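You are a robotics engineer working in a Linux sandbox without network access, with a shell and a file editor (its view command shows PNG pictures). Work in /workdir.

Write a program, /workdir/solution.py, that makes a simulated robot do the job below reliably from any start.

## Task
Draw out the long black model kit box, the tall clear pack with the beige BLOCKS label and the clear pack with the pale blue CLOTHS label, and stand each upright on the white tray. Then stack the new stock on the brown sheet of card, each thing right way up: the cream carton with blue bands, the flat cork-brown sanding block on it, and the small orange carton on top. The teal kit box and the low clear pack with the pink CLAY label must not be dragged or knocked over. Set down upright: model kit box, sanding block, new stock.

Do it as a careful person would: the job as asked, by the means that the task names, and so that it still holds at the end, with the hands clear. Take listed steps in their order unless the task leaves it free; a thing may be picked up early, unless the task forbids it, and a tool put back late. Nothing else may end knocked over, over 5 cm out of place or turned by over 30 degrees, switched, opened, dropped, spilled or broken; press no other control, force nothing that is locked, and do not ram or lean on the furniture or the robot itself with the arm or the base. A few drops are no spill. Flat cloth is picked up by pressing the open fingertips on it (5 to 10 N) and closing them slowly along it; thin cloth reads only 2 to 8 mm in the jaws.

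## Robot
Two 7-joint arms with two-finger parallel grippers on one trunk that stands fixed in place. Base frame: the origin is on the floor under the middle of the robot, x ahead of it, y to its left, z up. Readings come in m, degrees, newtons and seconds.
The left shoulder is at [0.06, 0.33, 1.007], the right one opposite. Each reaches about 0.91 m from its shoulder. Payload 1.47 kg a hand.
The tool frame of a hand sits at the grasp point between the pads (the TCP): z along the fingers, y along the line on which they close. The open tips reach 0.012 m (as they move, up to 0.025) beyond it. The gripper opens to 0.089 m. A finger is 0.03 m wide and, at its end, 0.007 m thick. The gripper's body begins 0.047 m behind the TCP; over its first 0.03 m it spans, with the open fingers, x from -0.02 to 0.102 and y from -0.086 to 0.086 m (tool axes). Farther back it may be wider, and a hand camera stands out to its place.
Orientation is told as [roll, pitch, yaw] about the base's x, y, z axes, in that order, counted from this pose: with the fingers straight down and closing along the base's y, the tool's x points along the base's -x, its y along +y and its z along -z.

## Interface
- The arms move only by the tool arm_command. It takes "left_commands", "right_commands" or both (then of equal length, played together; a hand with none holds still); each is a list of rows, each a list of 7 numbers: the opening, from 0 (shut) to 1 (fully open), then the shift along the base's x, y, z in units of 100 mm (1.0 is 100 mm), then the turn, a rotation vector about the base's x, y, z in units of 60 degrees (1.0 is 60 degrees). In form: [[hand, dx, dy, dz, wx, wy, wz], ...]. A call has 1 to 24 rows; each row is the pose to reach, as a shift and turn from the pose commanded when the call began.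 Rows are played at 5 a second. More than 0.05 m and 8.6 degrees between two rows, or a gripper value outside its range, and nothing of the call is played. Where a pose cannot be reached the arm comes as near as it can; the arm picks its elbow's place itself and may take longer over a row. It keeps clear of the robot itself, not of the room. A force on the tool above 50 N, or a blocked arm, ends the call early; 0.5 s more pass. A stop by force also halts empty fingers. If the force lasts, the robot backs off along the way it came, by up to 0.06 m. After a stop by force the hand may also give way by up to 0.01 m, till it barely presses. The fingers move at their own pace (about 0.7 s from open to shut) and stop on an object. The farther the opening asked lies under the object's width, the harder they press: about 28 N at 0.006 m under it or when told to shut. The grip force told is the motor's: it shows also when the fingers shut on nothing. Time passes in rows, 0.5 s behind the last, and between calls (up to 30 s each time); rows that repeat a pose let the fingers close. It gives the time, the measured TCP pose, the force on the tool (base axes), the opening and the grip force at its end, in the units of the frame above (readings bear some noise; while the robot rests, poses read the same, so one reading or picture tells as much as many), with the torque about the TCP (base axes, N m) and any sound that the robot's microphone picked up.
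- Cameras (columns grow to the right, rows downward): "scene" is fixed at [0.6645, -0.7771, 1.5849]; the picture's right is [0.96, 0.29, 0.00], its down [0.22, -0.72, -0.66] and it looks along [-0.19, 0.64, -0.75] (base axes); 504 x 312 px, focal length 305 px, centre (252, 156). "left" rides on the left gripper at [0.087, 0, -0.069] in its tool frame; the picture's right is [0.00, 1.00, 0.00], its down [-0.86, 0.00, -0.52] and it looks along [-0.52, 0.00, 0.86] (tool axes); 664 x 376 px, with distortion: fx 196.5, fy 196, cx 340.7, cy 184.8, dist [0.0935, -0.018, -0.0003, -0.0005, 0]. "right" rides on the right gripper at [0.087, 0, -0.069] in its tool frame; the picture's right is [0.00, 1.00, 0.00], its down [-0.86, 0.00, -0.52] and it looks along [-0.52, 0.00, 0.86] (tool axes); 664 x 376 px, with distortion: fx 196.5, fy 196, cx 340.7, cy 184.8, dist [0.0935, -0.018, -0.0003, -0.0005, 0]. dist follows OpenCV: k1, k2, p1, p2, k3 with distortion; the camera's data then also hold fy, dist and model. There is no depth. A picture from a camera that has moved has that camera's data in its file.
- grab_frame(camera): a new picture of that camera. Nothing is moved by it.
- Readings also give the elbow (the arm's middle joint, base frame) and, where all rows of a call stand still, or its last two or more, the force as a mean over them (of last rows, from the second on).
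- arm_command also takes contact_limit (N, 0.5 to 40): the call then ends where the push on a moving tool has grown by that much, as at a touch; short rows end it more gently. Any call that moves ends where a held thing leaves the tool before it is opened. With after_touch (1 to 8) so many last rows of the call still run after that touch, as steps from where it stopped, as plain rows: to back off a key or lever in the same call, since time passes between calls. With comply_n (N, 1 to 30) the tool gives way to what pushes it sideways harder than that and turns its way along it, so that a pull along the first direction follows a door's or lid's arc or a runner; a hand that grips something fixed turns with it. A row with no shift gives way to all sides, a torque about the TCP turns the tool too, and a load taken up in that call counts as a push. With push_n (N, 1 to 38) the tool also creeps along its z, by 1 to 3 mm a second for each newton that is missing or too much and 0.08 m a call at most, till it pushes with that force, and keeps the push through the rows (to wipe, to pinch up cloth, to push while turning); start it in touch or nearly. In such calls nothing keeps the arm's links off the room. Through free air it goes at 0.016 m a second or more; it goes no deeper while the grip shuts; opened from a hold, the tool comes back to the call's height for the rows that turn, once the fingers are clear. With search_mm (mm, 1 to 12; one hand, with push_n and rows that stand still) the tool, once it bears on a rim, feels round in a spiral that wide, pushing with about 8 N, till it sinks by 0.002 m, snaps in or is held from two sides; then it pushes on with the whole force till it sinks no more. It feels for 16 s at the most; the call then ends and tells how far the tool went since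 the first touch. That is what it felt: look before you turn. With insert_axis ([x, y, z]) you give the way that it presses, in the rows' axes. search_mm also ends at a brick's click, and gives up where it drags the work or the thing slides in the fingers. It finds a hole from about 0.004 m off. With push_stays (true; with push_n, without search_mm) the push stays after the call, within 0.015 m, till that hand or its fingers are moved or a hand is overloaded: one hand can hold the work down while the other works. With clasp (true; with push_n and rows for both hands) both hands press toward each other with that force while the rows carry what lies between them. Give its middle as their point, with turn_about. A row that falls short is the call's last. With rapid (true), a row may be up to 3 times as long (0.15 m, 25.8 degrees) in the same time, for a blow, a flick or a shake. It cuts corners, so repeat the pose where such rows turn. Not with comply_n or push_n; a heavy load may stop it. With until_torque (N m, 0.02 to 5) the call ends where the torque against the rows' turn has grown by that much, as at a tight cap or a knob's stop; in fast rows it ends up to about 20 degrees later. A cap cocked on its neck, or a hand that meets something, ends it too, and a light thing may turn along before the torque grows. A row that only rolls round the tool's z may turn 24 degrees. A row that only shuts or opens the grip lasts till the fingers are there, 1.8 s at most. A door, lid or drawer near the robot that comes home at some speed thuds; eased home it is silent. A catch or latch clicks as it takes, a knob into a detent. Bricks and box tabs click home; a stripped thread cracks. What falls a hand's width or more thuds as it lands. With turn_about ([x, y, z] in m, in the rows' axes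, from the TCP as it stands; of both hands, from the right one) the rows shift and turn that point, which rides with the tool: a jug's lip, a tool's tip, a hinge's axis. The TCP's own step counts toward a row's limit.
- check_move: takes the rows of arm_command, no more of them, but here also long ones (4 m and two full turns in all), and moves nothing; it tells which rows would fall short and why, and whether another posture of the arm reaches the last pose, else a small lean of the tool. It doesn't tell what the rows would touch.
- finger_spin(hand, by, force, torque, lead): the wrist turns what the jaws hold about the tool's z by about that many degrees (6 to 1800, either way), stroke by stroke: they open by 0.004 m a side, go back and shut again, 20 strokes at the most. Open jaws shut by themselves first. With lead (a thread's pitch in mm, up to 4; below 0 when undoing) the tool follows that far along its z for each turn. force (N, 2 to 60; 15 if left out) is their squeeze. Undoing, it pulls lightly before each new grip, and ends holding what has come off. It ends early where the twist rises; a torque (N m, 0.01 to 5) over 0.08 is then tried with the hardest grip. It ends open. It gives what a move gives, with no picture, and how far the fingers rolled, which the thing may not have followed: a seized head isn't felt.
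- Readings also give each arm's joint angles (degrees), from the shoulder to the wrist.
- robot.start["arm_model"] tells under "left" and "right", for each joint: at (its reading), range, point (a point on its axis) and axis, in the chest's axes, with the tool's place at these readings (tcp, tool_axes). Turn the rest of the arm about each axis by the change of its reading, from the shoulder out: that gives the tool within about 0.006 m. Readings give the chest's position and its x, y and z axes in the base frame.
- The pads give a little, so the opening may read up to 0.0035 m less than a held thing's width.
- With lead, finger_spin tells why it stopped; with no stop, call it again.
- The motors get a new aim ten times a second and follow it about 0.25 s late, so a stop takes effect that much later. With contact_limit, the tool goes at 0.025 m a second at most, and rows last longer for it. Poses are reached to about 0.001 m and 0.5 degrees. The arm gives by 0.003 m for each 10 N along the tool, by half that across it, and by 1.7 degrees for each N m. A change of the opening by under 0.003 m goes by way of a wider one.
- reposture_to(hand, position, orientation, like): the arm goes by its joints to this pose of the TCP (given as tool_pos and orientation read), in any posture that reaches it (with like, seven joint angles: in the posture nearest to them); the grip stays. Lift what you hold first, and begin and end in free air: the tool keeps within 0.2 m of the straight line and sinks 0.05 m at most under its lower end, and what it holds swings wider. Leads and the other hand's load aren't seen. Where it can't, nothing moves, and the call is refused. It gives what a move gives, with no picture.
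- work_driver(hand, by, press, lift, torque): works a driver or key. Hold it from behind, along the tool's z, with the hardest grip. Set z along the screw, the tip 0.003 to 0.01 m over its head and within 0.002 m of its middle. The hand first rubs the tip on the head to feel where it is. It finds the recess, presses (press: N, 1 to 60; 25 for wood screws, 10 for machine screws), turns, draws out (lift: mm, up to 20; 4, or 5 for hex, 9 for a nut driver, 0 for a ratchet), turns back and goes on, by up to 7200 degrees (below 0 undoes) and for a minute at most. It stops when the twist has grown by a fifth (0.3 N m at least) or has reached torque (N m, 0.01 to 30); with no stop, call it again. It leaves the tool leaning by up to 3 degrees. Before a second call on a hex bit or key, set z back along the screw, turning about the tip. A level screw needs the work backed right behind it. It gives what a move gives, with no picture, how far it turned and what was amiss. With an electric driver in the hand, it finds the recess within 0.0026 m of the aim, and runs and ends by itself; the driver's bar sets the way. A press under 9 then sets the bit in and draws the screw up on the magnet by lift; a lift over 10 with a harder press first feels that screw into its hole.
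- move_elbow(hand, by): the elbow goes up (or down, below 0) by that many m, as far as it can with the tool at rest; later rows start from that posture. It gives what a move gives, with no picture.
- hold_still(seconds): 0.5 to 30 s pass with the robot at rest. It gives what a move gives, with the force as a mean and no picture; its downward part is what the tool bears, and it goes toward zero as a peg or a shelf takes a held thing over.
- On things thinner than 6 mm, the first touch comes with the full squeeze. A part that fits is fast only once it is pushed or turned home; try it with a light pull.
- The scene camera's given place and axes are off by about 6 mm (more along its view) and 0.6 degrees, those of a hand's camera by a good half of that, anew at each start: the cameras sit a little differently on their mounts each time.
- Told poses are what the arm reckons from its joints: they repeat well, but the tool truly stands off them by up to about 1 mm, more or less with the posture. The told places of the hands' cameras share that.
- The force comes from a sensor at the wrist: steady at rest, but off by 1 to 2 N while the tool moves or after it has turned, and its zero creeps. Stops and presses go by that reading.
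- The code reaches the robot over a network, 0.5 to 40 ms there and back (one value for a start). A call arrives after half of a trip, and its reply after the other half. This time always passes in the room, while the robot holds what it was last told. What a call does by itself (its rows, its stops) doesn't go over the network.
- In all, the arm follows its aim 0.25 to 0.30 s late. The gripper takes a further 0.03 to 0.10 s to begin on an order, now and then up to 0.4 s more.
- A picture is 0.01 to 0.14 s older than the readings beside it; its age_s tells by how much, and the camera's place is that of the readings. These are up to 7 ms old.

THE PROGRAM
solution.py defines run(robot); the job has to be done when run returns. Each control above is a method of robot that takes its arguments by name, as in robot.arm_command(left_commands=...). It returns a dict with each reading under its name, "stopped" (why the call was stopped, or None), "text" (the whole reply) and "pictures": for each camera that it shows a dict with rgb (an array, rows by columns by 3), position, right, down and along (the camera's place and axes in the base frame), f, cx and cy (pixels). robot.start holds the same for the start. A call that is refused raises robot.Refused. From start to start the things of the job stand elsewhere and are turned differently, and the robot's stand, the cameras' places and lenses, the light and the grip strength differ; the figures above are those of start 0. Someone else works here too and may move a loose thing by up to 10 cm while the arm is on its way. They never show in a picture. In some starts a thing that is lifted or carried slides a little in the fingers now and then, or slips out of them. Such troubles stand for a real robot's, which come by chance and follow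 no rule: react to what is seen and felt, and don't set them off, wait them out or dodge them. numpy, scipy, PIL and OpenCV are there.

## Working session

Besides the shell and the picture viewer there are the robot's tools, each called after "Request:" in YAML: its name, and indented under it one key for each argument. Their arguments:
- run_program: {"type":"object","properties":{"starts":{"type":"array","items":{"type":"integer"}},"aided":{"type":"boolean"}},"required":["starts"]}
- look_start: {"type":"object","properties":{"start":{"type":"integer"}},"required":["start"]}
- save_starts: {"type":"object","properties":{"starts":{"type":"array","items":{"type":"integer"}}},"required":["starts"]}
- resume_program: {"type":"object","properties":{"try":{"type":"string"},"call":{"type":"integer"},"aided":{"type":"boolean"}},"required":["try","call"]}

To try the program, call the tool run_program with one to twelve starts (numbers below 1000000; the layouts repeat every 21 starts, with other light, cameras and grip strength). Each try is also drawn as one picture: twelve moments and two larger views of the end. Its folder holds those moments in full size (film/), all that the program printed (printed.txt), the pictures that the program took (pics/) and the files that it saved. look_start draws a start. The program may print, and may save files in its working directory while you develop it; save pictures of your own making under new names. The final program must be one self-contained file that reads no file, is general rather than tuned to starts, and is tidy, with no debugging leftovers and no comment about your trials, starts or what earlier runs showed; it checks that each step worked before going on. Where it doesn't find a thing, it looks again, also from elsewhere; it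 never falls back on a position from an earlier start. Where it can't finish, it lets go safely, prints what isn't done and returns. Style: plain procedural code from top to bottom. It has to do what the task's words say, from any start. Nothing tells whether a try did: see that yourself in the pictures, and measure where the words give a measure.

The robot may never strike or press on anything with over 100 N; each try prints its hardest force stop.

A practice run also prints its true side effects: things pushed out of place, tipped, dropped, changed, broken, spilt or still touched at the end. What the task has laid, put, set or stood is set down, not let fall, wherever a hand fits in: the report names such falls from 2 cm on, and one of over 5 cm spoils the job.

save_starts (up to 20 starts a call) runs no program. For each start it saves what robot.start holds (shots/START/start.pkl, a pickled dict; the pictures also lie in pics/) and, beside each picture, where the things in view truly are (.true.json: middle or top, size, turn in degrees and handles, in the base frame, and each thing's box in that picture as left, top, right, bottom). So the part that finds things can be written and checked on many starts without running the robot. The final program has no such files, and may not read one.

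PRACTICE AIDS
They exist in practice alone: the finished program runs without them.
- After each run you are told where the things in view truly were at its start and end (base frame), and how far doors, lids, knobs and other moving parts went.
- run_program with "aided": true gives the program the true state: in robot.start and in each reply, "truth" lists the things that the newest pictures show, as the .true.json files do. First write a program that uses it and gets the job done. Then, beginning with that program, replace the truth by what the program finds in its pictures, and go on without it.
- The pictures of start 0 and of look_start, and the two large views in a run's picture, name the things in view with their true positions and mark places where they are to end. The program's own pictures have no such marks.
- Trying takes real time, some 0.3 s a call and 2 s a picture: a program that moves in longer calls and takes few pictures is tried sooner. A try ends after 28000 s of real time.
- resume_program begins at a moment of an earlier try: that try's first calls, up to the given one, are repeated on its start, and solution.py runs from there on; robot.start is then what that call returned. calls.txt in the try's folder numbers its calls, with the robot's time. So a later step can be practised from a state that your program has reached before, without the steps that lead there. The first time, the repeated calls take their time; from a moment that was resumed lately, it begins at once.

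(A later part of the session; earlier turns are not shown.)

```bash
cd /workdir && ls -la . dev && cat dev/p1_head.py
```

```text
.:
total 44
drwxr-xr-x  8 agent agent  4096 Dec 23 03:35 .
drwxr-xr-x 22 root  root   4096 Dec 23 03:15 ..
drwxr-xr-x  2 agent agent  4096 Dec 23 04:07 dev
drwxr-xr-x  2 agent agent  4096 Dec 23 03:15 pics
drwxr-xr-x 16 agent agent  4096 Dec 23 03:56 runs
drwxr-xr-x 42 agent agent  4096 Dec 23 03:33 shots
-rw-r--r--  1 agent agent 10956 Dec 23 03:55 solution.py
drwxr-xr-x  3 agent agent  4096 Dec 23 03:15 start0
drwxr-xr-x  2 agent agent  4096 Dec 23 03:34 v

dev:
total 92
drwxr-xr-x 2 agent agent  4096 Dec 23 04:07 .
drwxr-xr-x 8 agent agent  4096 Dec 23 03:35 ..
-rw-r--r-- 1 agent agent  8009 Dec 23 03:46 aided.py
-rw-r--r-- 1 agent agent  2047 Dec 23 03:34 base.py
-rw-r--r-- 1 agent agent  2020 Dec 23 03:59 data.py
-rw-r--r-- 1 agent agent   588 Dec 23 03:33 list.py
-rw-r--r-- 1 agent agent  2047 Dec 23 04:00 mounts.pkl
-rw-r--r-- 1 agent agent  2047 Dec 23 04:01 mounts_true.pkl
-rw-r--r-- 1 agent agent  3523 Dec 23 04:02 p1_head.py
-rw-r--r-- 1 agent agent 19101 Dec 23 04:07 p2_vision.py
-rw-r--r-- 1 agent agent    96 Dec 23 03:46 quiet.py
-rw-r--r-- 1 agent agent   804 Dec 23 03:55 t1.py
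-rw-r--r-- 1 agent agent   939 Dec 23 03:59 tcal.py
-rw-r--r-- 1 agent agent  1193 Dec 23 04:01 tcol.py
-rw-r--r-- 1 agent agent  1860 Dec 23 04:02 tdet.py
-rw-r--r-- 1 agent agent   997 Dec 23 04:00 tfit.py
-rw-r--r-- 1 agent agent  1179 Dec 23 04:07 tone.py
-rw-r--r-- 1 agent agent  2228 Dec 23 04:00 tsize.py
"""Clear three things from the card onto the tray, then stack the new stock on the card.

Every thing is a box of known size. The hand cameras find and measure the boxes by their edges
and colours, a model of the hand chooses grips that keep clear of the neighbours, and each step
is checked by sight or touch before the next one begins. Lengths are in m, angles in degrees.
"""
import itertools

import cv2
import numpy as np
from scipy.optimize import least_squares
from scipy.spatial.transform import Rotation

BENCH = 0.8
SIZE = {
    "black": (0.3, 0.076, 0.176),
    "teal": (0.3, 0.084, 0.181),
    "blocks": (0.08, 0.055, 0.11),
    "cloths": (0.1, 0.06, 0.08),
    "clay": (0.115, 0.05, 0.04),
    "cream": (0.115, 0.07, 0.076),
    "cork": (0.11, 0.062, 0.03),
    "orange": (0.085, 0.057, 0.045),
    "tray": (0.33, 0.235, 0.013),
    "card": (0.275, 0.31, 0.004),
}
FLAT = ("tray", "card")
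KITS = ("black", "teal")
PACKS = ("blocks", "cloths", "clay")
BANDED = ("cream", "orange")
ROUNDING = {"blocks": 0.004, "cloths": 0.004, "clay": 0.004, "cork": 0.004, "orange": 0.002}
FILM = 0.001
FAINT = 0.025
LEVEL = (0.01, 0.01, 0, 0, 0, 10)
LOOSE = (0.01, 0.01, 0.01, 8, 8, 10)
DBG={}
FULL_GAP = 0.089
UP = np.array([0.0, 0.0, 1.0])
CORNERS = np.array(list(itertools.product((-0.5, 0.5), repeat=3)))

mount = {"left": np.zeros(6), "right": np.zeros(6)}


# ---------------------------------------------------------------- geometry

def turn(axis, degrees):
    return Rotation.from_euler(axis, degrees, degrees=True).as_matrix()


def spin(vector):
    return cv2.Rodrigues(np.asarray(vector, float))[0]


def make_box(name, middle, axes, size=None):
    return {"name": name, "p": np.array(middle, float), "R": axes,
            "size": np.array(SIZE[name] if size is None else size)}


def corners(box):
    return box["p"] + (CORNERS * box["size"]) @ box["R"].T


def separation(a, b):
    """The gap between two boxes; below zero where they overlap."""
    axes = np.r_[a["R"].T, b["R"].T]
    extent = np.abs(axes @ a["R"]) @ a["size"] / 2 + np.abs(axes @ b["R"]) @ b["size"] / 2
    return np.max(np.abs(axes @ (a["p"] - b["p"])) - extent)


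def tip_reach(gap):
    """How far the fingertips stand beyond the TCP at this opening."""
    return np.interp(gap, (0.03, 0.053, 0.071, 0.089), (0.025, 0.022, 0.018, 0.012))


def hand_parts(gap):
    """The hand as convex parts, each given by its corners in the tool frame."""
    gaps = (0.0, 0.053, 0.071, 0.089)
    knuckle_y = np.interp(gap, gaps, (0.052, 0.076, 0.082, 0.087))
    knuckle_z = np.interp(gap, gaps, (-0.035, -0.05, -0.06, -0.072))
    pad, tip = gap / 2, tip_reach(gap)
    finger = [(pad, tip), (pad + 0.007, tip), (pad + 0.007, tip - 0.042), (pad, tip - 0.042)]
    rib = [(pad + 0.007, tip - 0.01), (pad + 0.015, tip - 0.01), (pad + 0.015, tip - 0.042)]
    link = [(pad, tip - 0.042), (pad + 0.018, tip - 0.042), (knuckle_y, knuckle_z + 0.008),
            (knuckle_y, knuckle_z - 0.005), (0.025, -0.08)]
    parts = [np.array([(x, side * y, z) for x in (-half, half) for y, z in outline])
             for outline, half in ((finger, 0.016), (rib, 0.008), (link, 0.012)) for side in (-1, 1)]
    blocks = (((-0.024, 0.03), (-0.052, 0.052), (-0.15, -0.047)),
              ((-0.059, -0.03), (-0.018, 0.018), (-0.118, -0.079)),
              ((0.073, 0.11), (-0.018, 0.018), (-0.097, -0.063)),
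              ((-0.042, 0.042), (-0.045, 0.045), (-0.28, -0.15)))
    return parts + [np.array(list(itertools.product(*spans))) for spans in blocks]
```

```bash
cd /workdir && cat dev/p2_vision.py
```

```text
# ---------------------------------------------------------------- pictures

def make_view(hand, picture, tool_p, tool_R, gap):
    """A picture with its colour cast removed and the hand masked out."""
    axes = np.array([picture[key] for key in ("right", "down", "along")])
    view = {"hand": hand, "eye": np.array(picture["position"]), "axes": axes,
            "focus": np.array([picture["f"], picture["fy"]]),
            "centre": np.array([picture["cx"], picture["cy"]]), "dist": picture["dist"]}
    rgb = picture["rgb"].astype(np.float32)
    free = np.ones(rgb.shape[:2], np.uint8)
    for part in hand_parts(gap)[:7]:
        outline = cv2.convexHull(project(view, tool_p + part @ tool_R.T, clip=False).astype(np.int32))
        cv2.fillConvexPoly(free, outline, 0)
    free = cv2.erode(free, np.ones((17, 17), np.uint8))
    pale = rgb[(free > 0) & (rgb.min(2) > 0.72 * rgb.max(2)) & (rgb.min(2) > 70) & (rgb.max(2) < 250)]
    if len(pale) > 500:
        cast = np.median(pale / pale.mean(1, keepdims=True), axis=0)
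        rgb = rgb / cast
    view["free"] = free
    view["rgb"] = cv2.GaussianBlur(rgb, (0, 0), 0.7)
    red, green, blue = cv2.split(view["rgb"])
    view["tone"] = cv2.merge([(red + green + blue) / 3, 2 * (red - green), (red + green) - 2 * blue])
    view["grain"] = grain(view["tone"])
    return view


def grain(tone):
    """Cosine and sine of twice the gradient's angle, fading to zero where the picture is flat."""
    dx, dy = cv2.Sobel(tone, -1, 1, 0, scale=1 / 8), cv2.Sobel(tone, -1, 0, 1, scale=1 / 8)
    xx, xy, yy = (dx * dx).sum(2), (dx * dy).sum(2), (dy * dy).sum(2)
    return cv2.merge([xx - yy, 2 * xy]) / (xx + yy + (FAINT * (tone[..., 0] + 25)) ** 2)[..., None]


def camera(view, error=None):
    error = mount[view["hand"]] if error is None else error
    return view["eye"] + error[:3] @ view["axes"], spin(error[3:]) @ view["axes"]


def project(view, points, error=None, clip=True):
    eye, axes = camera(view, error)
    local = (points - eye) @ axes.T
    depth = np.maximum(local[..., 2], 1e-3)
    x, y = local[..., 0] / depth, local[..., 1] / depth
    r2 = np.minimum(x * x + y * y, 4.0)
    k1, k2, p1, p2, k3 = view["dist"]
    gain = 1 + r2 * (k1 + r2 * (k2 + r2 * k3))
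    bent = np.stack([x * gain + 2 * p1 * x * y + p2 * (r2 + 2 * x * x),
                     y * gain + 2 * p2 * x * y + p1 * (r2 + 2 * y * y)], -1)
    pixels = bent * view["focus"] + view["centre"]
    if clip:
        pixels[r2 >= 4.0] = -1000
    return pixels


def sample(image, pixels):
    flat = pixels.astype(np.float32).reshape(len(pixels), -1, 2)
    values = cv2.remap(image, flat, None, cv2.INTER_LINEAR)
    return values.reshape(pixels.shape[:-1] + image.shape[2:])


def level_grid(middle, half, height, cell):
    xs = middle[0] + np.arange(-half[0], half[0], cell)
    ys = middle[1] + np.arange(-half[1], half[1], cell)
    return np.stack(np.broadcast_arrays(xs[None, :], ys[:, None], height), -1)


# ---------------------------------------------------------------- finding boxes

def hidden(view, points, boxes):
    """Which of the points lie behind one of the boxes."""
    eye = camera(view)[0]
    behind = np.zeros(points.shape[:-1], bool)
    for box in boxes:
        start = (eye - box["p"]) @ box["R"]
        way = (points - eye) @ box["R"] + 1e-9
        half = box["size"] / 2 - 0.001
        a, b = (-half - start) / way, (half - start) / way
        enter, leave = np.minimum(a, b).max(-1), np.maximum(a, b).min(-1)
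        behind |= (enter < leave) & (enter < 1) & (leave > 0)
    return behind


def edge_pieces(view, box, others):
    """Short stretches of the box's edges that the view shows: their points in the box's frame,
    their outward normals in the picture, which edge each is of, and whether it lies on the outline."""
    half = box["size"] / 2 + (FILM if box["name"] in PACKS else 0.0)
    eye = (camera(view)[0] - box["p"]) @ box["R"]
    rounding = ROUNDING.get(box["name"], 0.0)
    points, edges, outline = [], [], []
    for edge, (along, first, second) in enumerate(itertools.product(range(3), (-1, 1), (-1, 1))):
        a, b = (along + 1) % 3, (along + 2) % 3
        faces = int(first * eye[a] > half[a]) + int(second * eye[b] > half[b])
        signs = np.zeros(3)
        signs[a], signs[b] = first, second
        if faces == 0 or (box["name"] in FLAT and signs[2] < 1):
            continue
        way = np.eye(3)[along]
        out = signs / np.sqrt(2)
        if faces == 1:
            out = np.cross(way, eye - signs * half)
            out *= np.sign(out @ signs) / np.linalg.norm(out)
        count = int(np.clip(round(half[along] / 0.011), 1, 8))
        steps = np.linspace(-1, 1, count * 8).reshape(count, 8, 1) * (half[along] - 0.004)
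        points.append(signs * (half - rounding) + rounding * out + steps * way)
        edges += [edge] * count
        outline += [faces == 1 or box["name"] in FLAT] * count
    if not points:
        return None
    points = np.concatenate(points)
    placed = box["p"] + points @ box["R"].T
    pixels = project(view, placed)
    run = pixels[:, -1] - pixels[:, 0]
    length = np.linalg.norm(run, axis=1)
    keep = sample(view["free"], pixels).all(1) & ~hidden(view, placed[:, ::7], others).any(1) & (length > 3)
    if not keep.any():
        return None
    across = np.c_[-run[:, 1], run[:, 0]][keep] / length[keep, None]
    middles = placed[keep].mean(1)
    outward = project(view, middles + 0.01 * (middles - box["p"])) - project(view, middles)
    across *= np.where((across * outward).sum(1) < 0, -1, 1)[:, None]
    return {"name": box["name"], "points": points[keep].mean(1), "pixels": pixels[keep], "across": across,
            "edges": np.array(edges)[keep], "outline": np.array(outline)[keep], "length": length[keep]}


def edge_profiles(view, pieces, span):
    """The picture's contrast across each stretch, up to span pixels to either side of it."""
    offsets = np.arange(-span - 1, span + 1.01, 0.5)
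    pixels = pieces["pixels"][:, :, None] + offsets[:, None] * pieces["across"][:, None, None]
    tone = sample(view["tone"], pixels).mean(1)
    rows, columns = view["free"].shape
    inside = ((pixels >= 0) & (pixels <= (columns - 1, rows - 1))).all(-1)
    usable = (inside & (sample(view["free"], pixels) > 0)).all(1)
    contrast = np.linalg.norm(tone[:, 2:] - tone[:, :-2], axis=-1) * (usable[:, 2:] & usable[:, :-2])
    if pieces["name"] == "tray":
        contrast *= np.where(tone[:, 2:, 0] < tone[:, :-2, 0], 1.0, 0.1)
    return offsets[1:-1], contrast / (tone[..., 0].mean(1, keepdims=True) + 25)


def nearest_edges(view, pieces, span):
    """For each stretch, how far off the likeliest edge in the picture lies and how clear it is."""
    offsets, contrast = edge_profiles(view, pieces, span)
    before, here, after = contrast[:, :-2], contrast[:, 1:-1], contrast[:, 2:]
    clear = here ** 2 / (here ** 2 + FAINT ** 2) * ((here >= before) & (here > after) & (before * after > 0))
    best = np.argmax(clear * here ** 0.25 * np.exp(-0.5 * (offsets[1:-1] / span) ** 2), axis=1)
    pick = np.arange(len(best)), best
    bend = np.minimum(before[pick] - 2 * here[pick] + after[pick], -1e-9)
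    return offsets[1:-1][best] + np.clip(0.25 * (before[pick] - after[pick]) / bend, -0.25, 0.25), clear[pick]


def fit(box, views, others, freedom, spans=(0.008, 0.005, 0.003, 0.002)):
    """Shift and turn the box till its edges lie on those in the pictures. freedom tells how far
    it may be off: along x, y and z in m, then about them in degrees."""
    scale = np.r_[freedom[:3], np.radians(freedom[3:])]
    total = np.zeros(6)
    for reach in spans:
        slopes, misses, weights, tolerances = [], [], [], []
        for view in views:
            pieces = edge_pieces(view, box, others)
            if pieces is None:
                continue
            arms = pieces["points"] @ box["R"].T
            placed = box["p"] + arms
            distance = np.median(np.linalg.norm(placed - view["eye"], axis=1))
            span = float(np.clip(round(reach * view["focus"][0] / distance), 2, 24))
            miss, clear = nearest_edges(view, pieces, span)
            moved = project(view, placed[:, None] + 1e-4 * np.eye(3)) - project(view, placed)[:, None]
            slope = (moved * pieces["across"][:, None]).sum(-1) / 1e-4
            noise = np.hypot(0.6, 0.0007 * np.linalg.norm(slope, axis=1))
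            slopes.append(np.c_[slope, np.cross(arms, slope)] * scale)
            misses.append(miss)
            weights.append(clear * np.where(pieces["outline"], 1.0, 0.5) / noise ** 2)
            tolerances.append(np.full(len(miss), 0.4 * span))
        if not slopes:
            break
        slope, miss, weight, tolerance = map(np.concatenate, (slopes, misses, weights, tolerances))
        step, trust = np.zeros(6), weight
        for _ in range(6):
            step = np.linalg.solve(slope.T @ (slope * trust[:, None]) + np.eye(6), slope.T @ (trust * miss) - total)
            trust = weight / (1 + ((miss - slope @ step) / tolerance) ** 2) ** 2
        total += step
        step = step * scale
        box = dict(box, p=box["p"] + step[:3], R=spin(step[3:]) @ box["R"])
    return box


def likeness(name, rgb):
    """From 0 to 1, how much each colour looks like the main colour of the thing."""
    red, green, blue = np.moveaxis(np.log(rgb + 5), -1, 0)
    warm, yellow, light = red - green, green - blue, rgb.mean(-1)
    if name == "teal":
        return np.interp(warm, (-0.12, -0.02), (1, 0)) * np.interp(yellow, (-0.25, -0.15), (0, 1))
    if name in ("card", "cork", "orange"):
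        return np.interp(warm, (0.08, 0.18, 0.4, 0.55), (0, 1, 1, 0)) * np.interp(yellow, (0.05, 0.18), (0, 1))
    grey = np.interp(np.hypot(warm, yellow), (0.1, 0.22), (1, 0))
    if name == "black":
        return grey * np.interp(light, (60, 110), (1, 0))
    if name == "tray":
        return grey * np.interp(light, (100, 190), (0, 1))
    if name == "cream":
        return np.maximum(grey, warm < 0) * np.interp(light, (45, 75), (0, 1))
    return grey * np.interp(light, (70, 105), (0, 1))


def face_colours(view, box, others):
    """The colours seen on each face, by its axis and side, and the area of the face in pixels."""
    steps = np.linspace(-0.45, 0.45, 12)
    square = np.array(list(itertools.product(steps, steps)))
    eye = (camera(view)[0] - box["p"]) @ box["R"]
    faces = {}
    for axis in (2,) if box["name"] in FLAT else range(3):
        side = int(np.sign(eye[axis]))
        sight = eye - side * np.eye(3)[axis] * box["size"] / 2
        slant = side * sight[axis] / np.linalg.norm(sight)
        if slant > 0.2:
            points = box["p"] + (np.insert(square, axis, side / 2, axis=1) * box["size"]) @ box["R"].T
            pixels = project(view, points)
            seen = (sample(view["free"], pixels) > 0) & ~hidden(view, points, others)
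            area = np.prod(np.delete(box["size"], axis)) * slant * view["focus"][0] ** 2 / (sight @ sight)
            if seen.sum() > 10:
                faces[axis, side] = sample(view["rgb"], pixels)[seen], area * seen.mean()
    return faces


def blue_share(rgb):
    return np.mean(rgb[:, 2] + 5 > 1.2 * (rgb[:, 0] + 5))


def evidence(box, views, others):
    """From 0 to 1, how well the edges and colours in the views agree with the box."""
    agree, seen = np.zeros(12), np.zeros(12)
    faces = []
    for view in views:
        pieces = edge_pieces(view, box, others)
        if pieces is not None:
            x, y = pieces["across"].T
            along = sample(view["grain"], pieces["pixels"]).mean(1)
            weight = np.minimum(pieces["length"], 15) * np.where(pieces["outline"], 1.0, 0.5)
            np.add.at(agree, pieces["edges"], weight * (along[:, 0] * (x * x - y * y) + along[:, 1] * 2 * x * y))
            np.add.at(seen, pieces["edges"], weight)
            faces += face_colours(view, box, others).values()
    if not faces:
        return 0.0
    edges = np.average(agree / (seen + 1e-9), weights=np.sqrt(seen)) * min(1.0, (seen > 5).sum() / 3)
    areas = np.sqrt([area for _, area in faces])
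    colour = np.average([likeness(box["name"], rgb).mean() for rgb, _ in faces], weights=areas)
    blue = np.average([blue_share(rgb) for rgb, _ in faces], weights=areas)
    if box["name"] in BANDED:
        colour = (colour + blue * (box["name"] == "orange")) * np.interp(blue, (0, 0.04, 0.45, 0.7), (0.6, 1, 1, 0.5))
    elif box["name"] != "teal":
        colour -= blue
    DBG.update(edges=edges,colour=colour,blue=blue,per=agree/(seen+1e-9),seen=seen)
    return edges * min(1.0, colour / (0.6 if box["name"] in KITS else 0.9))


def sightings(name, axes, floor, middle, half, views, others, count):
    """The places within half of middle where the views show something like the top of the thing,
    lying with these axes (but turned any way) on a surface at the height floor."""
    cell = 0.0025
    length, width, height = np.abs(axes) @ SIZE[name]
    margin = np.hypot(length, width) / 2
    grid = level_grid(middle, np.add(half, margin), floor + height, cell)
    sums, shown = np.zeros(grid.shape, np.float32), np.zeros(grid.shape[:2], np.float32)
    for view in views:
        pixels = project(view, grid)
        free = cv2.erode(sample(view["free"], pixels) * ~hidden(view, grid, others), np.ones((3, 3), np.uint8))
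        sums[..., :2] += grain(sample(view["tone"], pixels)) * free[..., None]
        sums[..., 2] += likeness(name, sample(view["rgb"], pixels)) * free
        shown += free
    cosine, sine, colour = cv2.split(sums / (shown + 0.3)[..., None])
    steps = np.arange(-int(margin / cell) - 2, int(margin / cell) + 3) * cell
    x, y = np.meshgrid(steps, steps)
    yaws = np.arange(0, 180, 2 if margin > 0.1 else 4)
    scores = []
    for yaw in np.radians(yaws):
        end = np.abs(x * np.cos(yaw) + y * np.sin(yaw)) - length / 2
        side = np.abs(y * np.cos(yaw) - x * np.sin(yaw)) - width / 2
        ends, sides = np.exp(-(end / cell) ** 2) * (side < 0), np.exp(-(side / cell) ** 2) * (end < 0)
        inside = (np.maximum(end, side) < 0).astype(float)
        edges = cv2.filter2D(cosine * np.float32(np.cos(2 * yaw)) + sine * np.float32(np.sin(2 * yaw)), -1,
                             ends / ends.sum() - sides / sides.sum())
        scores.append(edges * cv2.filter2D(colour, -1, inside / inside.sum()))
    score = np.max(scores, axis=0) * (np.abs(grid[..., :2] - middle[:2]) <= half).all(-1)
    best_yaw = yaws[np.argmax(scores, axis=0)]
    boxes = []
    for _ in range(4 * count):
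        at = np.unravel_index(np.argmax(score), score.shape)
        if score[at] < 0.2 or len(boxes) == count:
            break
        box = make_box(name, grid[at] - UP * height / 2, turn("z", best_yaw[at]) @ axes)
        if all(separation(box, other) > -0.008 for other in others):
            boxes.append(box)
        score[np.linalg.norm(grid - grid[at], axis=-1) < 0.012] = 0
    return boxes


def best_of(guesses, views, others, freedom=LEVEL):
    """The guess that agrees best with the views once it is fitted, with that agreement as score."""
    fitted = [fit(guess, views, others, freedom) for guess in guesses]
    scored = [dict(box, score=evidence(box, views, others)) for box in fitted]
    return max(scored, key=lambda box: box["score"], default=None)


# ---------------------------------------------------------------- camera mounts

def rays(view, pixels, error):
    (fx, fy), (cx, cy) = view["focus"], view["centre"]
    lens = np.array([[fx, 0, cx], [0, fy, cy], [0, 0, 1]])
    flat = cv2.undistortPoints(pixels[:, None].astype(float), lens, np.array(view["dist"]))[:, 0]
    eye, axes = camera(view, error)
    way = np.c_[flat, np.ones(len(flat))] @ axes
    return eye, way / np.linalg.norm(way, axis=1, keepdims=True)


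def match_spots(views, middle):
    """Pairs of pixels that show the same spot in two of the views."""
    grid = level_grid(middle, (0.45, 0.55), BENCH, 0.0012)
    sift = cv2.SIFT_create(1500, contrastThreshold=0.02)
    found = []
    for view in views:
        pixels = project(view, grid).astype(np.float32)
        grey = np.clip(sample(view["rgb"].mean(2), pixels), 0, 255).astype(np.uint8)
        mask = cv2.erode(sample(view["free"], pixels), np.ones((11, 11), np.uint8))
        keys, looks = sift.detectAndCompute(grey, mask)
        if len(keys) > 10:
            spots = sample(pixels, np.array([key.pt for key in keys]))
            found.append((view, spots, np.array([key.angle for key in keys]), looks))
    pairs = []
    for (a, spots_a, angles_a, looks_a), (b, spots_b, angles_b, looks_b) in itertools.combinations(found, 2):
        good = np.array([(m.queryIdx, m.trainIdx) for m, n in cv2.BFMatcher().knnMatch(looks_a, looks_b, 2)
                         if m.distance < 0.8 * n.distance
                         and abs((angles_a[m.queryIdx] - angles_b[m.trainIdx] + 180) % 360 - 180) < 20])
        if len(good) > 5:
            pair = (a, spots_a[good[:, 0]], b, spots_b[good[:, 1]])
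            near = np.abs(ray_misses(pair, np.zeros(6))) < 14
            if near.sum() > 5:
                pairs.append((a, pair[1][near], b, pair[3][near]))
    return pairs


def ray_misses(pair, error):
    """By how many pixels the rays to matched spots miss each other."""
    eye_a, way_a = rays(pair[0], pair[1], error)
    eye_b, way_b = rays(pair[2], pair[3], error)
    side_a, side_b = np.cross(eye_b - eye_a, way_a), np.cross(eye_b - eye_a, way_b)
    spread = np.sqrt((side_a ** 2).sum(1) + (side_b ** 2).sum(1))
    return pair[0]["focus"][0] * (side_a * way_b).sum(1) / spread


def calibrate(hand, pairs, views=(), boxes=()):
    """Find how the camera sits on its mount, from spots matched between views with the hand turned
    differently and from the edges of boxes whose heights are known."""
    marks = []
    for view, (index, box) in itertools.product(views, enumerate(boxes)):
        pieces = edge_pieces(view, box, [other for other in boxes if other is not box and other["name"] not in FLAT])
        if pieces is not None:
            miss, clear = nearest_edges(view, pieces, 3.0)
            arms = pieces["points"] @ box["R"].T
            seen_at = project(view, box["p"] + arms) + miss[:, None] * pieces["across"]
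            marks.append((view, index, arms, seen_at, 0.7 * np.sqrt(clear)[:, None] * pieces["across"]))
    usual = np.repeat([0.004, np.radians(0.4)], 3)

    def misses(x):
        error, shifts = x[:6] * usual, x[6:].reshape(-1, 3) * 0.01
        parts = [ray_misses(pair, error) for pair in pairs] + [0.3 * x]
        for view, index, arms, seen_at, across in marks:
            dx, dy, yaw = shifts[index]
            points = boxes[index]["p"] + (dx, dy, 0) + arms @ spin(10 * yaw * UP).T
            parts.append(((project(view, points, error) - seen_at) * across).sum(1))
        return np.concatenate(parts)

    x = np.r_[mount[hand] / usual, np.zeros(3 * len(boxes))]
    for tolerance in (2.0, 0.5):
        x = least_squares(misses, x, loss="cauchy", f_scale=tolerance, ftol=1e-4).x
    mount[hand] = x[:6] * usual
```

```bash
cd /workdir && cat dev/base.py && cat dev/aided.py && cat dev/quiet.py
```

```text
import pickle, time, os
import numpy as np, cv2
from scipy.spatial.transform import Rotation as Rot
DOWN=np.diag([-1.,1.,-1.])
S={}
def note(r):
    S['last']=r
    return r
def pose(h):
    r=S['last']
    return np.array(r[h+'_tool_pos']), Rot.from_euler('xyz',r[h+'_orientation'],degrees=True).as_matrix()@DOWN
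def facing(phi,lean=0.0):
    # camera side of the hand toward azimuth phi; lean>0 swings the fingers toward the camera side
    return Rot.from_euler('z',phi,degrees=True).as_matrix()@np.diag([1.,-1.,-1.])@Rot.from_euler('y',lean,degrees=True).as_matrix()
def heading(h,p,R):
    az=np.degrees(np.arctan2(p[1]-(0.33 if h=='left' else -0.33),p[0]-0.06))
    phi=np.degrees(np.arctan2(R[0,1],-R[1,1]))
    return az+(phi-az+180)%360-180
def move(h,p=None,R=None,grip=None,step=0.04,**kw):
    p0,R0=pose(h)
    p=p0 if p is None else np.array(p,float); R=R0 if R is None else R
    if grip is not None: S[h]=grip
    a0,a1=heading(h,p0,R0),heading(h,p,R)
    t0=Rot.from_matrix(facing(a0).T@R0).as_rotvec(); t1=Rot.from_matrix(facing(a1).T@R).as_rotvec()
    n=int(max(1,np.ceil(np.linalg.norm(p-p0)/step),np.ceil((abs(a1-a0)+np.degrees(np.linalg.norm(t1-t0)))/7.5)))
    path=[(p0+(p-p0)*s,facing(a0+(a1-a0)*s)@Rot.from_rotvec(t0+(t1-t0)*s).as_matrix()) for s in np.arange(1,n+1)/n]
    for i in range(0,n,24):
        p0,R0=pose(h)
        rows=[[S[h],*((q-p0)*10),*(Rot.from_matrix(Q@R0.T).as_rotvec(degrees=True)/60)] for q,Q in path[i:i+24]]
        r=note(S['robot'].arm_command(**{h+'_commands':[[float(v) for v in x] for x in rows]},**kw))
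        if r['stopped']:
            print('stopped',r['stopped']); break
    return r
def snap(c,tag=''):
    r=S['robot'].grab_frame(camera=c)
    S['shots'].append(dict(tag=tag,cam=c,pic=r['pictures'][c],truth=r.get('truth'),read={k:v for k,v in S['last'].items() if k not in('pictures','truth','text','arm_model')}))
    return r
def begin(robot):
    S.update(robot=robot,last=robot.start,left=1.0,right=1.0,shots=[])
def dump():
    pickle.dump(S['shots'],open('shots.pkl','wb'))
NAMES={'drying tray':'tray','sanding block pack':'blocks','cloth pack':'cloths','putty box':'carton','cardboard sheet':'card','sanding block':'cork','sanding sponge pack':'orange','clay pack':'clay'}
SIZE=dict(black=(.3,.076,.176),teal=(.3,.084,.181),blocks=(.08,.055,.11),cloths=(.1,.06,.08),clay=(.115,.05,.04),carton=(.115,.07,.076),cork=(.11,.062,.03),orange=(.085,.057,.045),tray=(.33,.235,.013),card=(.275,.31,.004))
W={}
def absorb(r,why):
    for t in r.get('truth') or []:
        n=NAMES.get(t['name'])
        if t['name']=='model kit box': n='black' if 'size' not in t or abs(min(t['size'])-0.076)<0.003 else 'teal'
        if not n: continue
        if 'size' not in t: print('odd',t); continue
        yaw=t['yaw']+(90 if n in('black','teal','blocks','cloths','orange') else 0)
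        new=dict(p=np.array(t['centre']),yaw=yaw,tilt=t['tilt'])
        if n in W and (np.linalg.norm(W[n]['p']-new['p'])>0.0015 or abs(W[n]['yaw']-yaw)>1.5 or abs(W[n]['tilt']-new['tilt'])>1.5):
            print('   T',why,n,t['centre'],yaw,t['tilt'])
        W[n]=new
def note(r):
    S['last']=r; absorb(r,'mv')
    extra={k:v for k,v in r.items() if not k.startswith(('left','right','chest','stopped')) and k not in('text','t','truth','pictures','stopped')}
    if extra: print('   extra',extra)
    return r
def see(c,tag):
    absorb(snap(c,tag),'pic')
def tell(h,w):
    r=S['last']; print(w,r['t'],r[h+'_tool_pos'],r[h+'_orientation'],'F',r[h+'_ft_force'],r[h+'_ft_torque'],'gap',r[h+'_finger_gap'],r[h+'_finger_force'])
def reach(gap): return np.interp(gap,[0,.03,.053,.071,.089],[.025,.025,.022,.018,.012])
def hand_points(gap):
    k=np.interp(gap,[0,.053,.071,.089],[.052,.076,.082,.087]); kz=np.interp(gap,[0,.053,.071,.089],[-.035,-.05,-.06,-.072]); t=reach(gap); g=gap/2
    P=[]
    for s in(-1,1):
        for x in(-.016,0,.016):
            for y,z in((g,t),(g+.007,t),(g+.015,t-.01),(g+.015,t-.025),(g+.018,t-.042)): P.append((x,s*y,z))
        for x in(-.008,.008):
            for u in(.33,.66,1): P.append((x,s*(g+.018+u*(k-g-.018)),t-.042+u*(kz+.008-t+.042)))
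            P.append((x,s*k,kz-.005))
        for x in(-.024,.03):
            for y in(.02,.052):
                for z in(-.047,-.1,-.15): P.append((x,s*y,z))
        for x,z in((-.058,-.079),(-.058,-.118),(.075,-.075),(.1,-.062),(.112,-.085)): P.append((x,s*.018,z))
    for a in np.arange(8)*np.pi/4:
        for z in(-.15,-.2,-.25): P.append((.045*np.cos(a),.045*np.sin(a),z))
    return np.array(P)
def dist(P,n):
    q=(P-W[n]['p'])@Rot.from_euler('z',W[n]['yaw'],degrees=True).as_matrix()
    d=np.abs(q)-np.array(SIZE[n])/2
    return (np.linalg.norm(np.maximum(d,0),axis=1)+np.minimum(d.max(1),0)).min()
def plan(h,n):
    L,w,H=SIZE[n]; o=W[n]; best=None
    gap=min(.089,w+.018)
    deep=min(H-.007,.052)
    for flip in(0,180):
        for roll in (0,-6,6,-12,12):
            R=facing(o['yaw']+flip)@Rot.from_euler('x',roll,degrees=True).as_matrix()
            az=np.degrees(np.arctan2(o['p'][1]-(0.33 if h=='left' else -0.33),o['p'][0]-0.06))
            off=abs(heading(h,o['p'],R)-az)
            if off>140: continue
            for depth in np.linspace(deep,.02,8):
                for dx in(0,-.012,.012):
                    p=o['p']+[0,0,H/2-depth+reach(w)]+dx*R[:,0]
                    c=min(dist(p+hand_points(g)@R.T,m) for g in(gap,w) for m in W if m not in(n,'card'))
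                    sc=min(c,.004)*30+min(c,.012)*1+depth-abs(dx)*.5-abs(roll)*.002-off*1e-5
                    if best is None or sc>best[0]: best=(sc,p,R,gap,c,depth,roll,dx)
    print('plan',n,best[1].round(3),best[3:])
    return best[1:4]
def shut(h):
    r=move(h,grip=0.0); tell(h,'shut'); return r[h+'_finger_gap']
def still(h,w):
    note(S['robot'].hold_still(seconds=0.6)); tell(h,w)
def travel(h,p,R,z=1.06):
    p0,_=pose(h)
    if p0[2]<z-.005: move(h,[p0[0],p0[1],z])
    move(h,[p[0],p[1],max(z,p[2])],R)
    if p[2]<z: move(h,p,R)
def view(h,target,phi,tag,z=1.06,lean=15):
    R=facing(phi,lean); travel(h,[target[0]-.05*np.cos(np.radians(phi)),target[1]-.05*np.sin(np.radians(phi)),z],R); see(h,tag)
def place(h,n,xy,zs,phi,over):
    p,R=pose(h); H=SIZE[n][2]
    hang=p[2]-(W[n]['p'][2]-H/2); off=R.T@(W[n]['p']-p)
    def lost(r): return r['stopped'] or r[h+'_finger_gap']<.03
    r=move(h,p+[0,0,.02],step=.01); still(h,'lifted'); see(h,'held '+n)
    if lost(S['last']): return False
    z=over+hang+.035
    r=move(h,[p[0],p[1],z],step=.025); tell(h,'up')
    if lost(r): return False
    R=facing(phi); q=np.array([*xy,0])-R@off
    r=move(h,[q[0],q[1],z],R,step=.025); tell(h,'over')
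    if lost(r): return False
    see(h,'over '+n)
    r=move(h,[q[0],q[1],zs+hang+.03],R,step=.025); tell(h,'near'); see(h,'near '+n)
    if lost(r): return False
    r=move(h,[q[0],q[1],zs+hang-.008],R,step=.003,contact_limit=4); tell(h,'down')
    see(h,'down '+n)
    move(h,grip=min(1,(SIZE[n][1]+.018)/.089)); tell(h,'open')
    move(h,[q[0],q[1],zs+H+.05],step=.02); see(h,'placed '+n)
    return True
def pick(h,n):
    for k in range(3):
        p,R,gap=plan(h,n); old=W[n]['p'].copy()
        S[h]=gap/.089
        travel(h,[p[0],p[1],1.06],R); see(h,'above '+n)
        if np.linalg.norm(old-W[n]['p'])>.003: continue
        move(h,[p[0],p[1],old[2]+SIZE[n][2]/2+.05]); see(h,'pre '+n)
        if np.linalg.norm(old-W[n]['p'])>.003: continue
        move(h,p,step=.005,contact_limit=6); tell(h,'at'); see(h,'at '+n)
        if np.linalg.norm(old-W[n]['p'])>.005: continue
        return shut(h)>.03
def run(robot):
    begin(robot); absorb(robot.start,'')
    t0=time.time()
    try: job()
    finally: dump(); print('real',time.time()-t0)
def job():
    travel('left',[.45,.38,1.15],facing(-90,15),1.1); see('left','survey')
    travel('left',[.5,.25,1.12],facing(0,20)); see('left','survey')
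    travel('left',[.5,.48,1.12],facing(0,20)); see('left','survey')
    travel('left',[.55,.38,1.12],facing(90,5)); see('left','survey')
    h='right'
    travel(h,[.5,-.25,1.15],facing(90,15),1.1); see(h,'survey')
    travel(h,[.5,-.02,1.18],facing(0,20)); see(h,'survey')
    travel(h,[.5,-.3,1.12],facing(0,20)); see(h,'survey')
    travel(h,[.55,-.15,1.12],facing(-90,5)); see(h,'survey')
    b=W['black']['p']; gx=W['teal']['p'][0]-.15-.023
    travel(h,[gx,b[1],1.03],facing(0)); see(h,'pre black')
    move(h,[gx,b[1],.945],step=.005,contact_limit=6); tell(h,'at'); shut(h)
    move(h,[gx,b[1],.96],step=.003); still(h,'lift'); see(h,'test')
    move(h,[gx,b[1],.948],step=.003)
    move(h,[gx-.095,b[1],.948],step=.01); tell(h,'drawn')
    move(h,[gx-.095,b[1],.94],step=.002,contact_limit=4); tell(h,'drawn')
    move(h,grip=1.0); move(h,[gx-.095,b[1],1.03]); see(h,'drawn')
    b=W['black']['p']
    move(h,[gx,b[1],1.03]); see(h,'pre black')
    move(h,[gx,b[1],.945],step=.005,contact_limit=6); tell(h,'at'); shut(h)
    t=W['tray']['p']
    if not place(h,'black',t[:2]+[0,-.062],.803,0,.914):
        print('LOST black'); still(h,'lost'); S[h]=1.; view(h,pose(h)[0],0,'lost',1.15); return
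    for n,dx in(('blocks',.07),('cloths',-.06)):
        for k in range(3):
            view(h,W[n]['p'],0,'find '+n)
            if W[n]['tilt']>20: print('TIPPED',n); break
            t=W['tray']['p']
            if pick(h,n) and place(h,n,t[:2]+[dx,.068],.803,0,.89 if n=='blocks' else .914): break
            print('LOST',n); still(h,'lost'); S[h]=1.; view(h,pose(h)[0],0,'lost')
    view(h,W['tray']['p'],0,'check',1.12)
    travel(h,[.35,-.5,1.15],facing(0))
    h='left'; zs=.804
    for n,on in(('carton','card'),('cork','carton'),('orange','cork')):
        for k in range(3):
            view(h,W[n]['p'],0,'find '+n)
            if W[n]['tilt']>20: print('TIPPED',n); return
            xy=W[on]['p'][:2]+([-.02,-.045] if on=='card' else 0)
            if pick(h,n) and place(h,n,xy,zs,0,.985): break
            print('LOST',n); still(h,'lost'); S[h]=1.; view(h,pose(h)[0],0,'lost')
        zs+=SIZE[n][2]
    view(h,W['carton']['p'],0,'check',1.1); view(h,W['carton']['p']+[-.12,0,0],-90,'check',1.1)
import builtins
_log=open('log.txt','w')
def print(*a): builtins.print(*a,file=_log,flush=True)
```

```bash
cd /workdir && cat dev/data.py && cat dev/tdet.py && ls runs
```

```text
import pickle,glob,sys,time
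import numpy as np
exec(open('/workdir/dev/p1_head.py').read()); exec(open('/workdir/dev/p2_vision.py').read())
NAMES={'drying tray':'tray','sanding block pack':'blocks','cloth pack':'cloths','putty box':'cream','cardboard sheet':'card','sanding block':'cork','sanding sponge pack':'orange','clay pack':'clay'}
def boxes(truth):
    W={}
    for t in truth or []:
        n=NAMES.get(t['name'])
        if t['name']=='model kit box': n='black' if 'size' not in t or abs(min(t['size'])-0.076)<0.003 else 'teal'
        if not n or 'size' not in t: continue
        R=turn('z',t['yaw']+(90 if n in('black','teal','blocks','cloths','orange') else 0))
        if n=='clay': R=turn('x',t['tilt'])@R
        W[n]=make_box(n,t['centre'],R); W[n]['tilt']=t['tilt']
    return W
def toview(s):
    h=s['cam']; r=s['read']
    R=turn('xyz',r[h+'_orientation'])@np.diag([-1.,1,-1])
    v=make_view(h,s['pic'],np.array(r[h+'_tool_pos']),R,r[h+'_finger_gap']); v['tag']=s['tag']; v['tool']=(np.array(r[h+'_tool_pos']),R)
    return v
def load(run):
    S=pickle.load(open(run+'/shots.pkl','rb')); W={}
    for s in S[:8]: W.update(boxes(s['truth']))
    for s in S:
        W.update(boxes(s['truth'])); s['W']=dict(W)
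    return S
def err(b,t):
    a=np.degrees(np.arctan2(b['R'][1,0],b['R'][0,0])-np.arctan2(t['R'][1,0],t['R'][0,0]))
    return np.r_[(b['p']-t['p'])*1000,(a+90)%180-90]
def solids(W,n): return [b for m,b in W.items() if m!=n and m not in FLAT]
def draw(v,bs,k=1.0,col=(0,255,0)):
    im=cv2.resize(np.clip(v['rgb'],0,255).astype(np.uint8)[:,:,::-1]//(2-v['free'][:,:,None]),None,fx=k,fy=k,interpolation=cv2.INTER_CUBIC)
    for b in bs:
        pc=edge_pieces(v,b,[o for o in bs if o is not b and o['name'] not in FLAT and o['name']!=b['name']])
        if pc is None: continue
        for px in pc['pixels'][:,::2].reshape(-1,2): cv2.circle(im,tuple(int(round((c+.5)*k-.5)) for c in px),0,b.get('col',col),-1)
    return im
np.set_printoptions(precision=2,suppress=True,linewidth=160)
exec(open('/workdir/dev/data.py').read())
M=pickle.load(open('/workdir/dev/mounts_true.pkl','rb')); E={}; Sc={}
for run in M:
    S=load(run); W=S[0]['W']; V={}; P={}; t0=time.time()
    for h,mid in(('left',(.55,.3)),('right',(.55,-.2))):
        mount[h]=np.zeros(6)
        V[h]=[toview(s) for s in S if s['cam']==h and s['tag']=='survey']
        P[h]=match_spots(V[h],mid); calibrate(h,P[h])
    F={}; t1=time.time()
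    for n in('teal','black','blocks','cloths','clay','cream','cork','orange','tray','card'):
        vs=V['left'] if n in('cream','cork','orange') else V['left']+V['right'] if n in('teal','black','card') else V['right']
        mid={'cream':.4,'cork':.4,'orange':.4,'tray':-.3,'teal':.05,'black':.05,'card':0}.get(n,-.1)
        o=solids(F,n)
        c=sightings(n,np.eye(3),.804 if n in('teal','black','blocks','cloths','clay') else .8,np.array([.55,mid]),(.25,.33),vs,o,6)
        c=[best_of([g],vs,o) for g in c]; c.sort(key=lambda b:-b['score']); F[n]=c[0]
        wrong=[b['score'] for b in c if np.abs(err(b,W[n])).max()>8]; right=[b['score'] for b in c if np.abs(err(b,W[n])).max()<=8]
        Sc.setdefault(n,[]).append((max(right,default=0),max(wrong,default=0)))
    t2=time.time()
    for h in V:
        for _ in range(2):
            bs=[fit(b,V[h],solids(F,n),LEVEL,(.004,.002)) for n,b in F.items()]
            calibrate(h,P[h],V[h],bs)
        d=mount[h]-M[run][h]; print(run[-8:],h,d[:3]*1000,np.degrees(d[3:]),round(t1-t0,1),round(t2-t1,1),round(time.time()-t2,1))
    for n in F:
        vs=V['left'] if n in('cream','cork','orange') else V['left']+V['right'] if n in('teal','black','card') else V['right']
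        E.setdefault(n,[]).append(err(fit(F[n],vs,solids(F,n),LEVEL),W[n]))
for n in E: print(n.ljust(7),np.mean(E[n],0).round(1),np.std(E[n],0).round(1),np.abs(E[n]).max(0).round(1),'\n   ',*np.array(Sc[n]).T)
003_start0
004_start0
005_start1
005_start11
005_start14
005_start16
005_start19
005_start2
005_start4
005_start7
005_start8
006_start14
006_start2
006_start35
```

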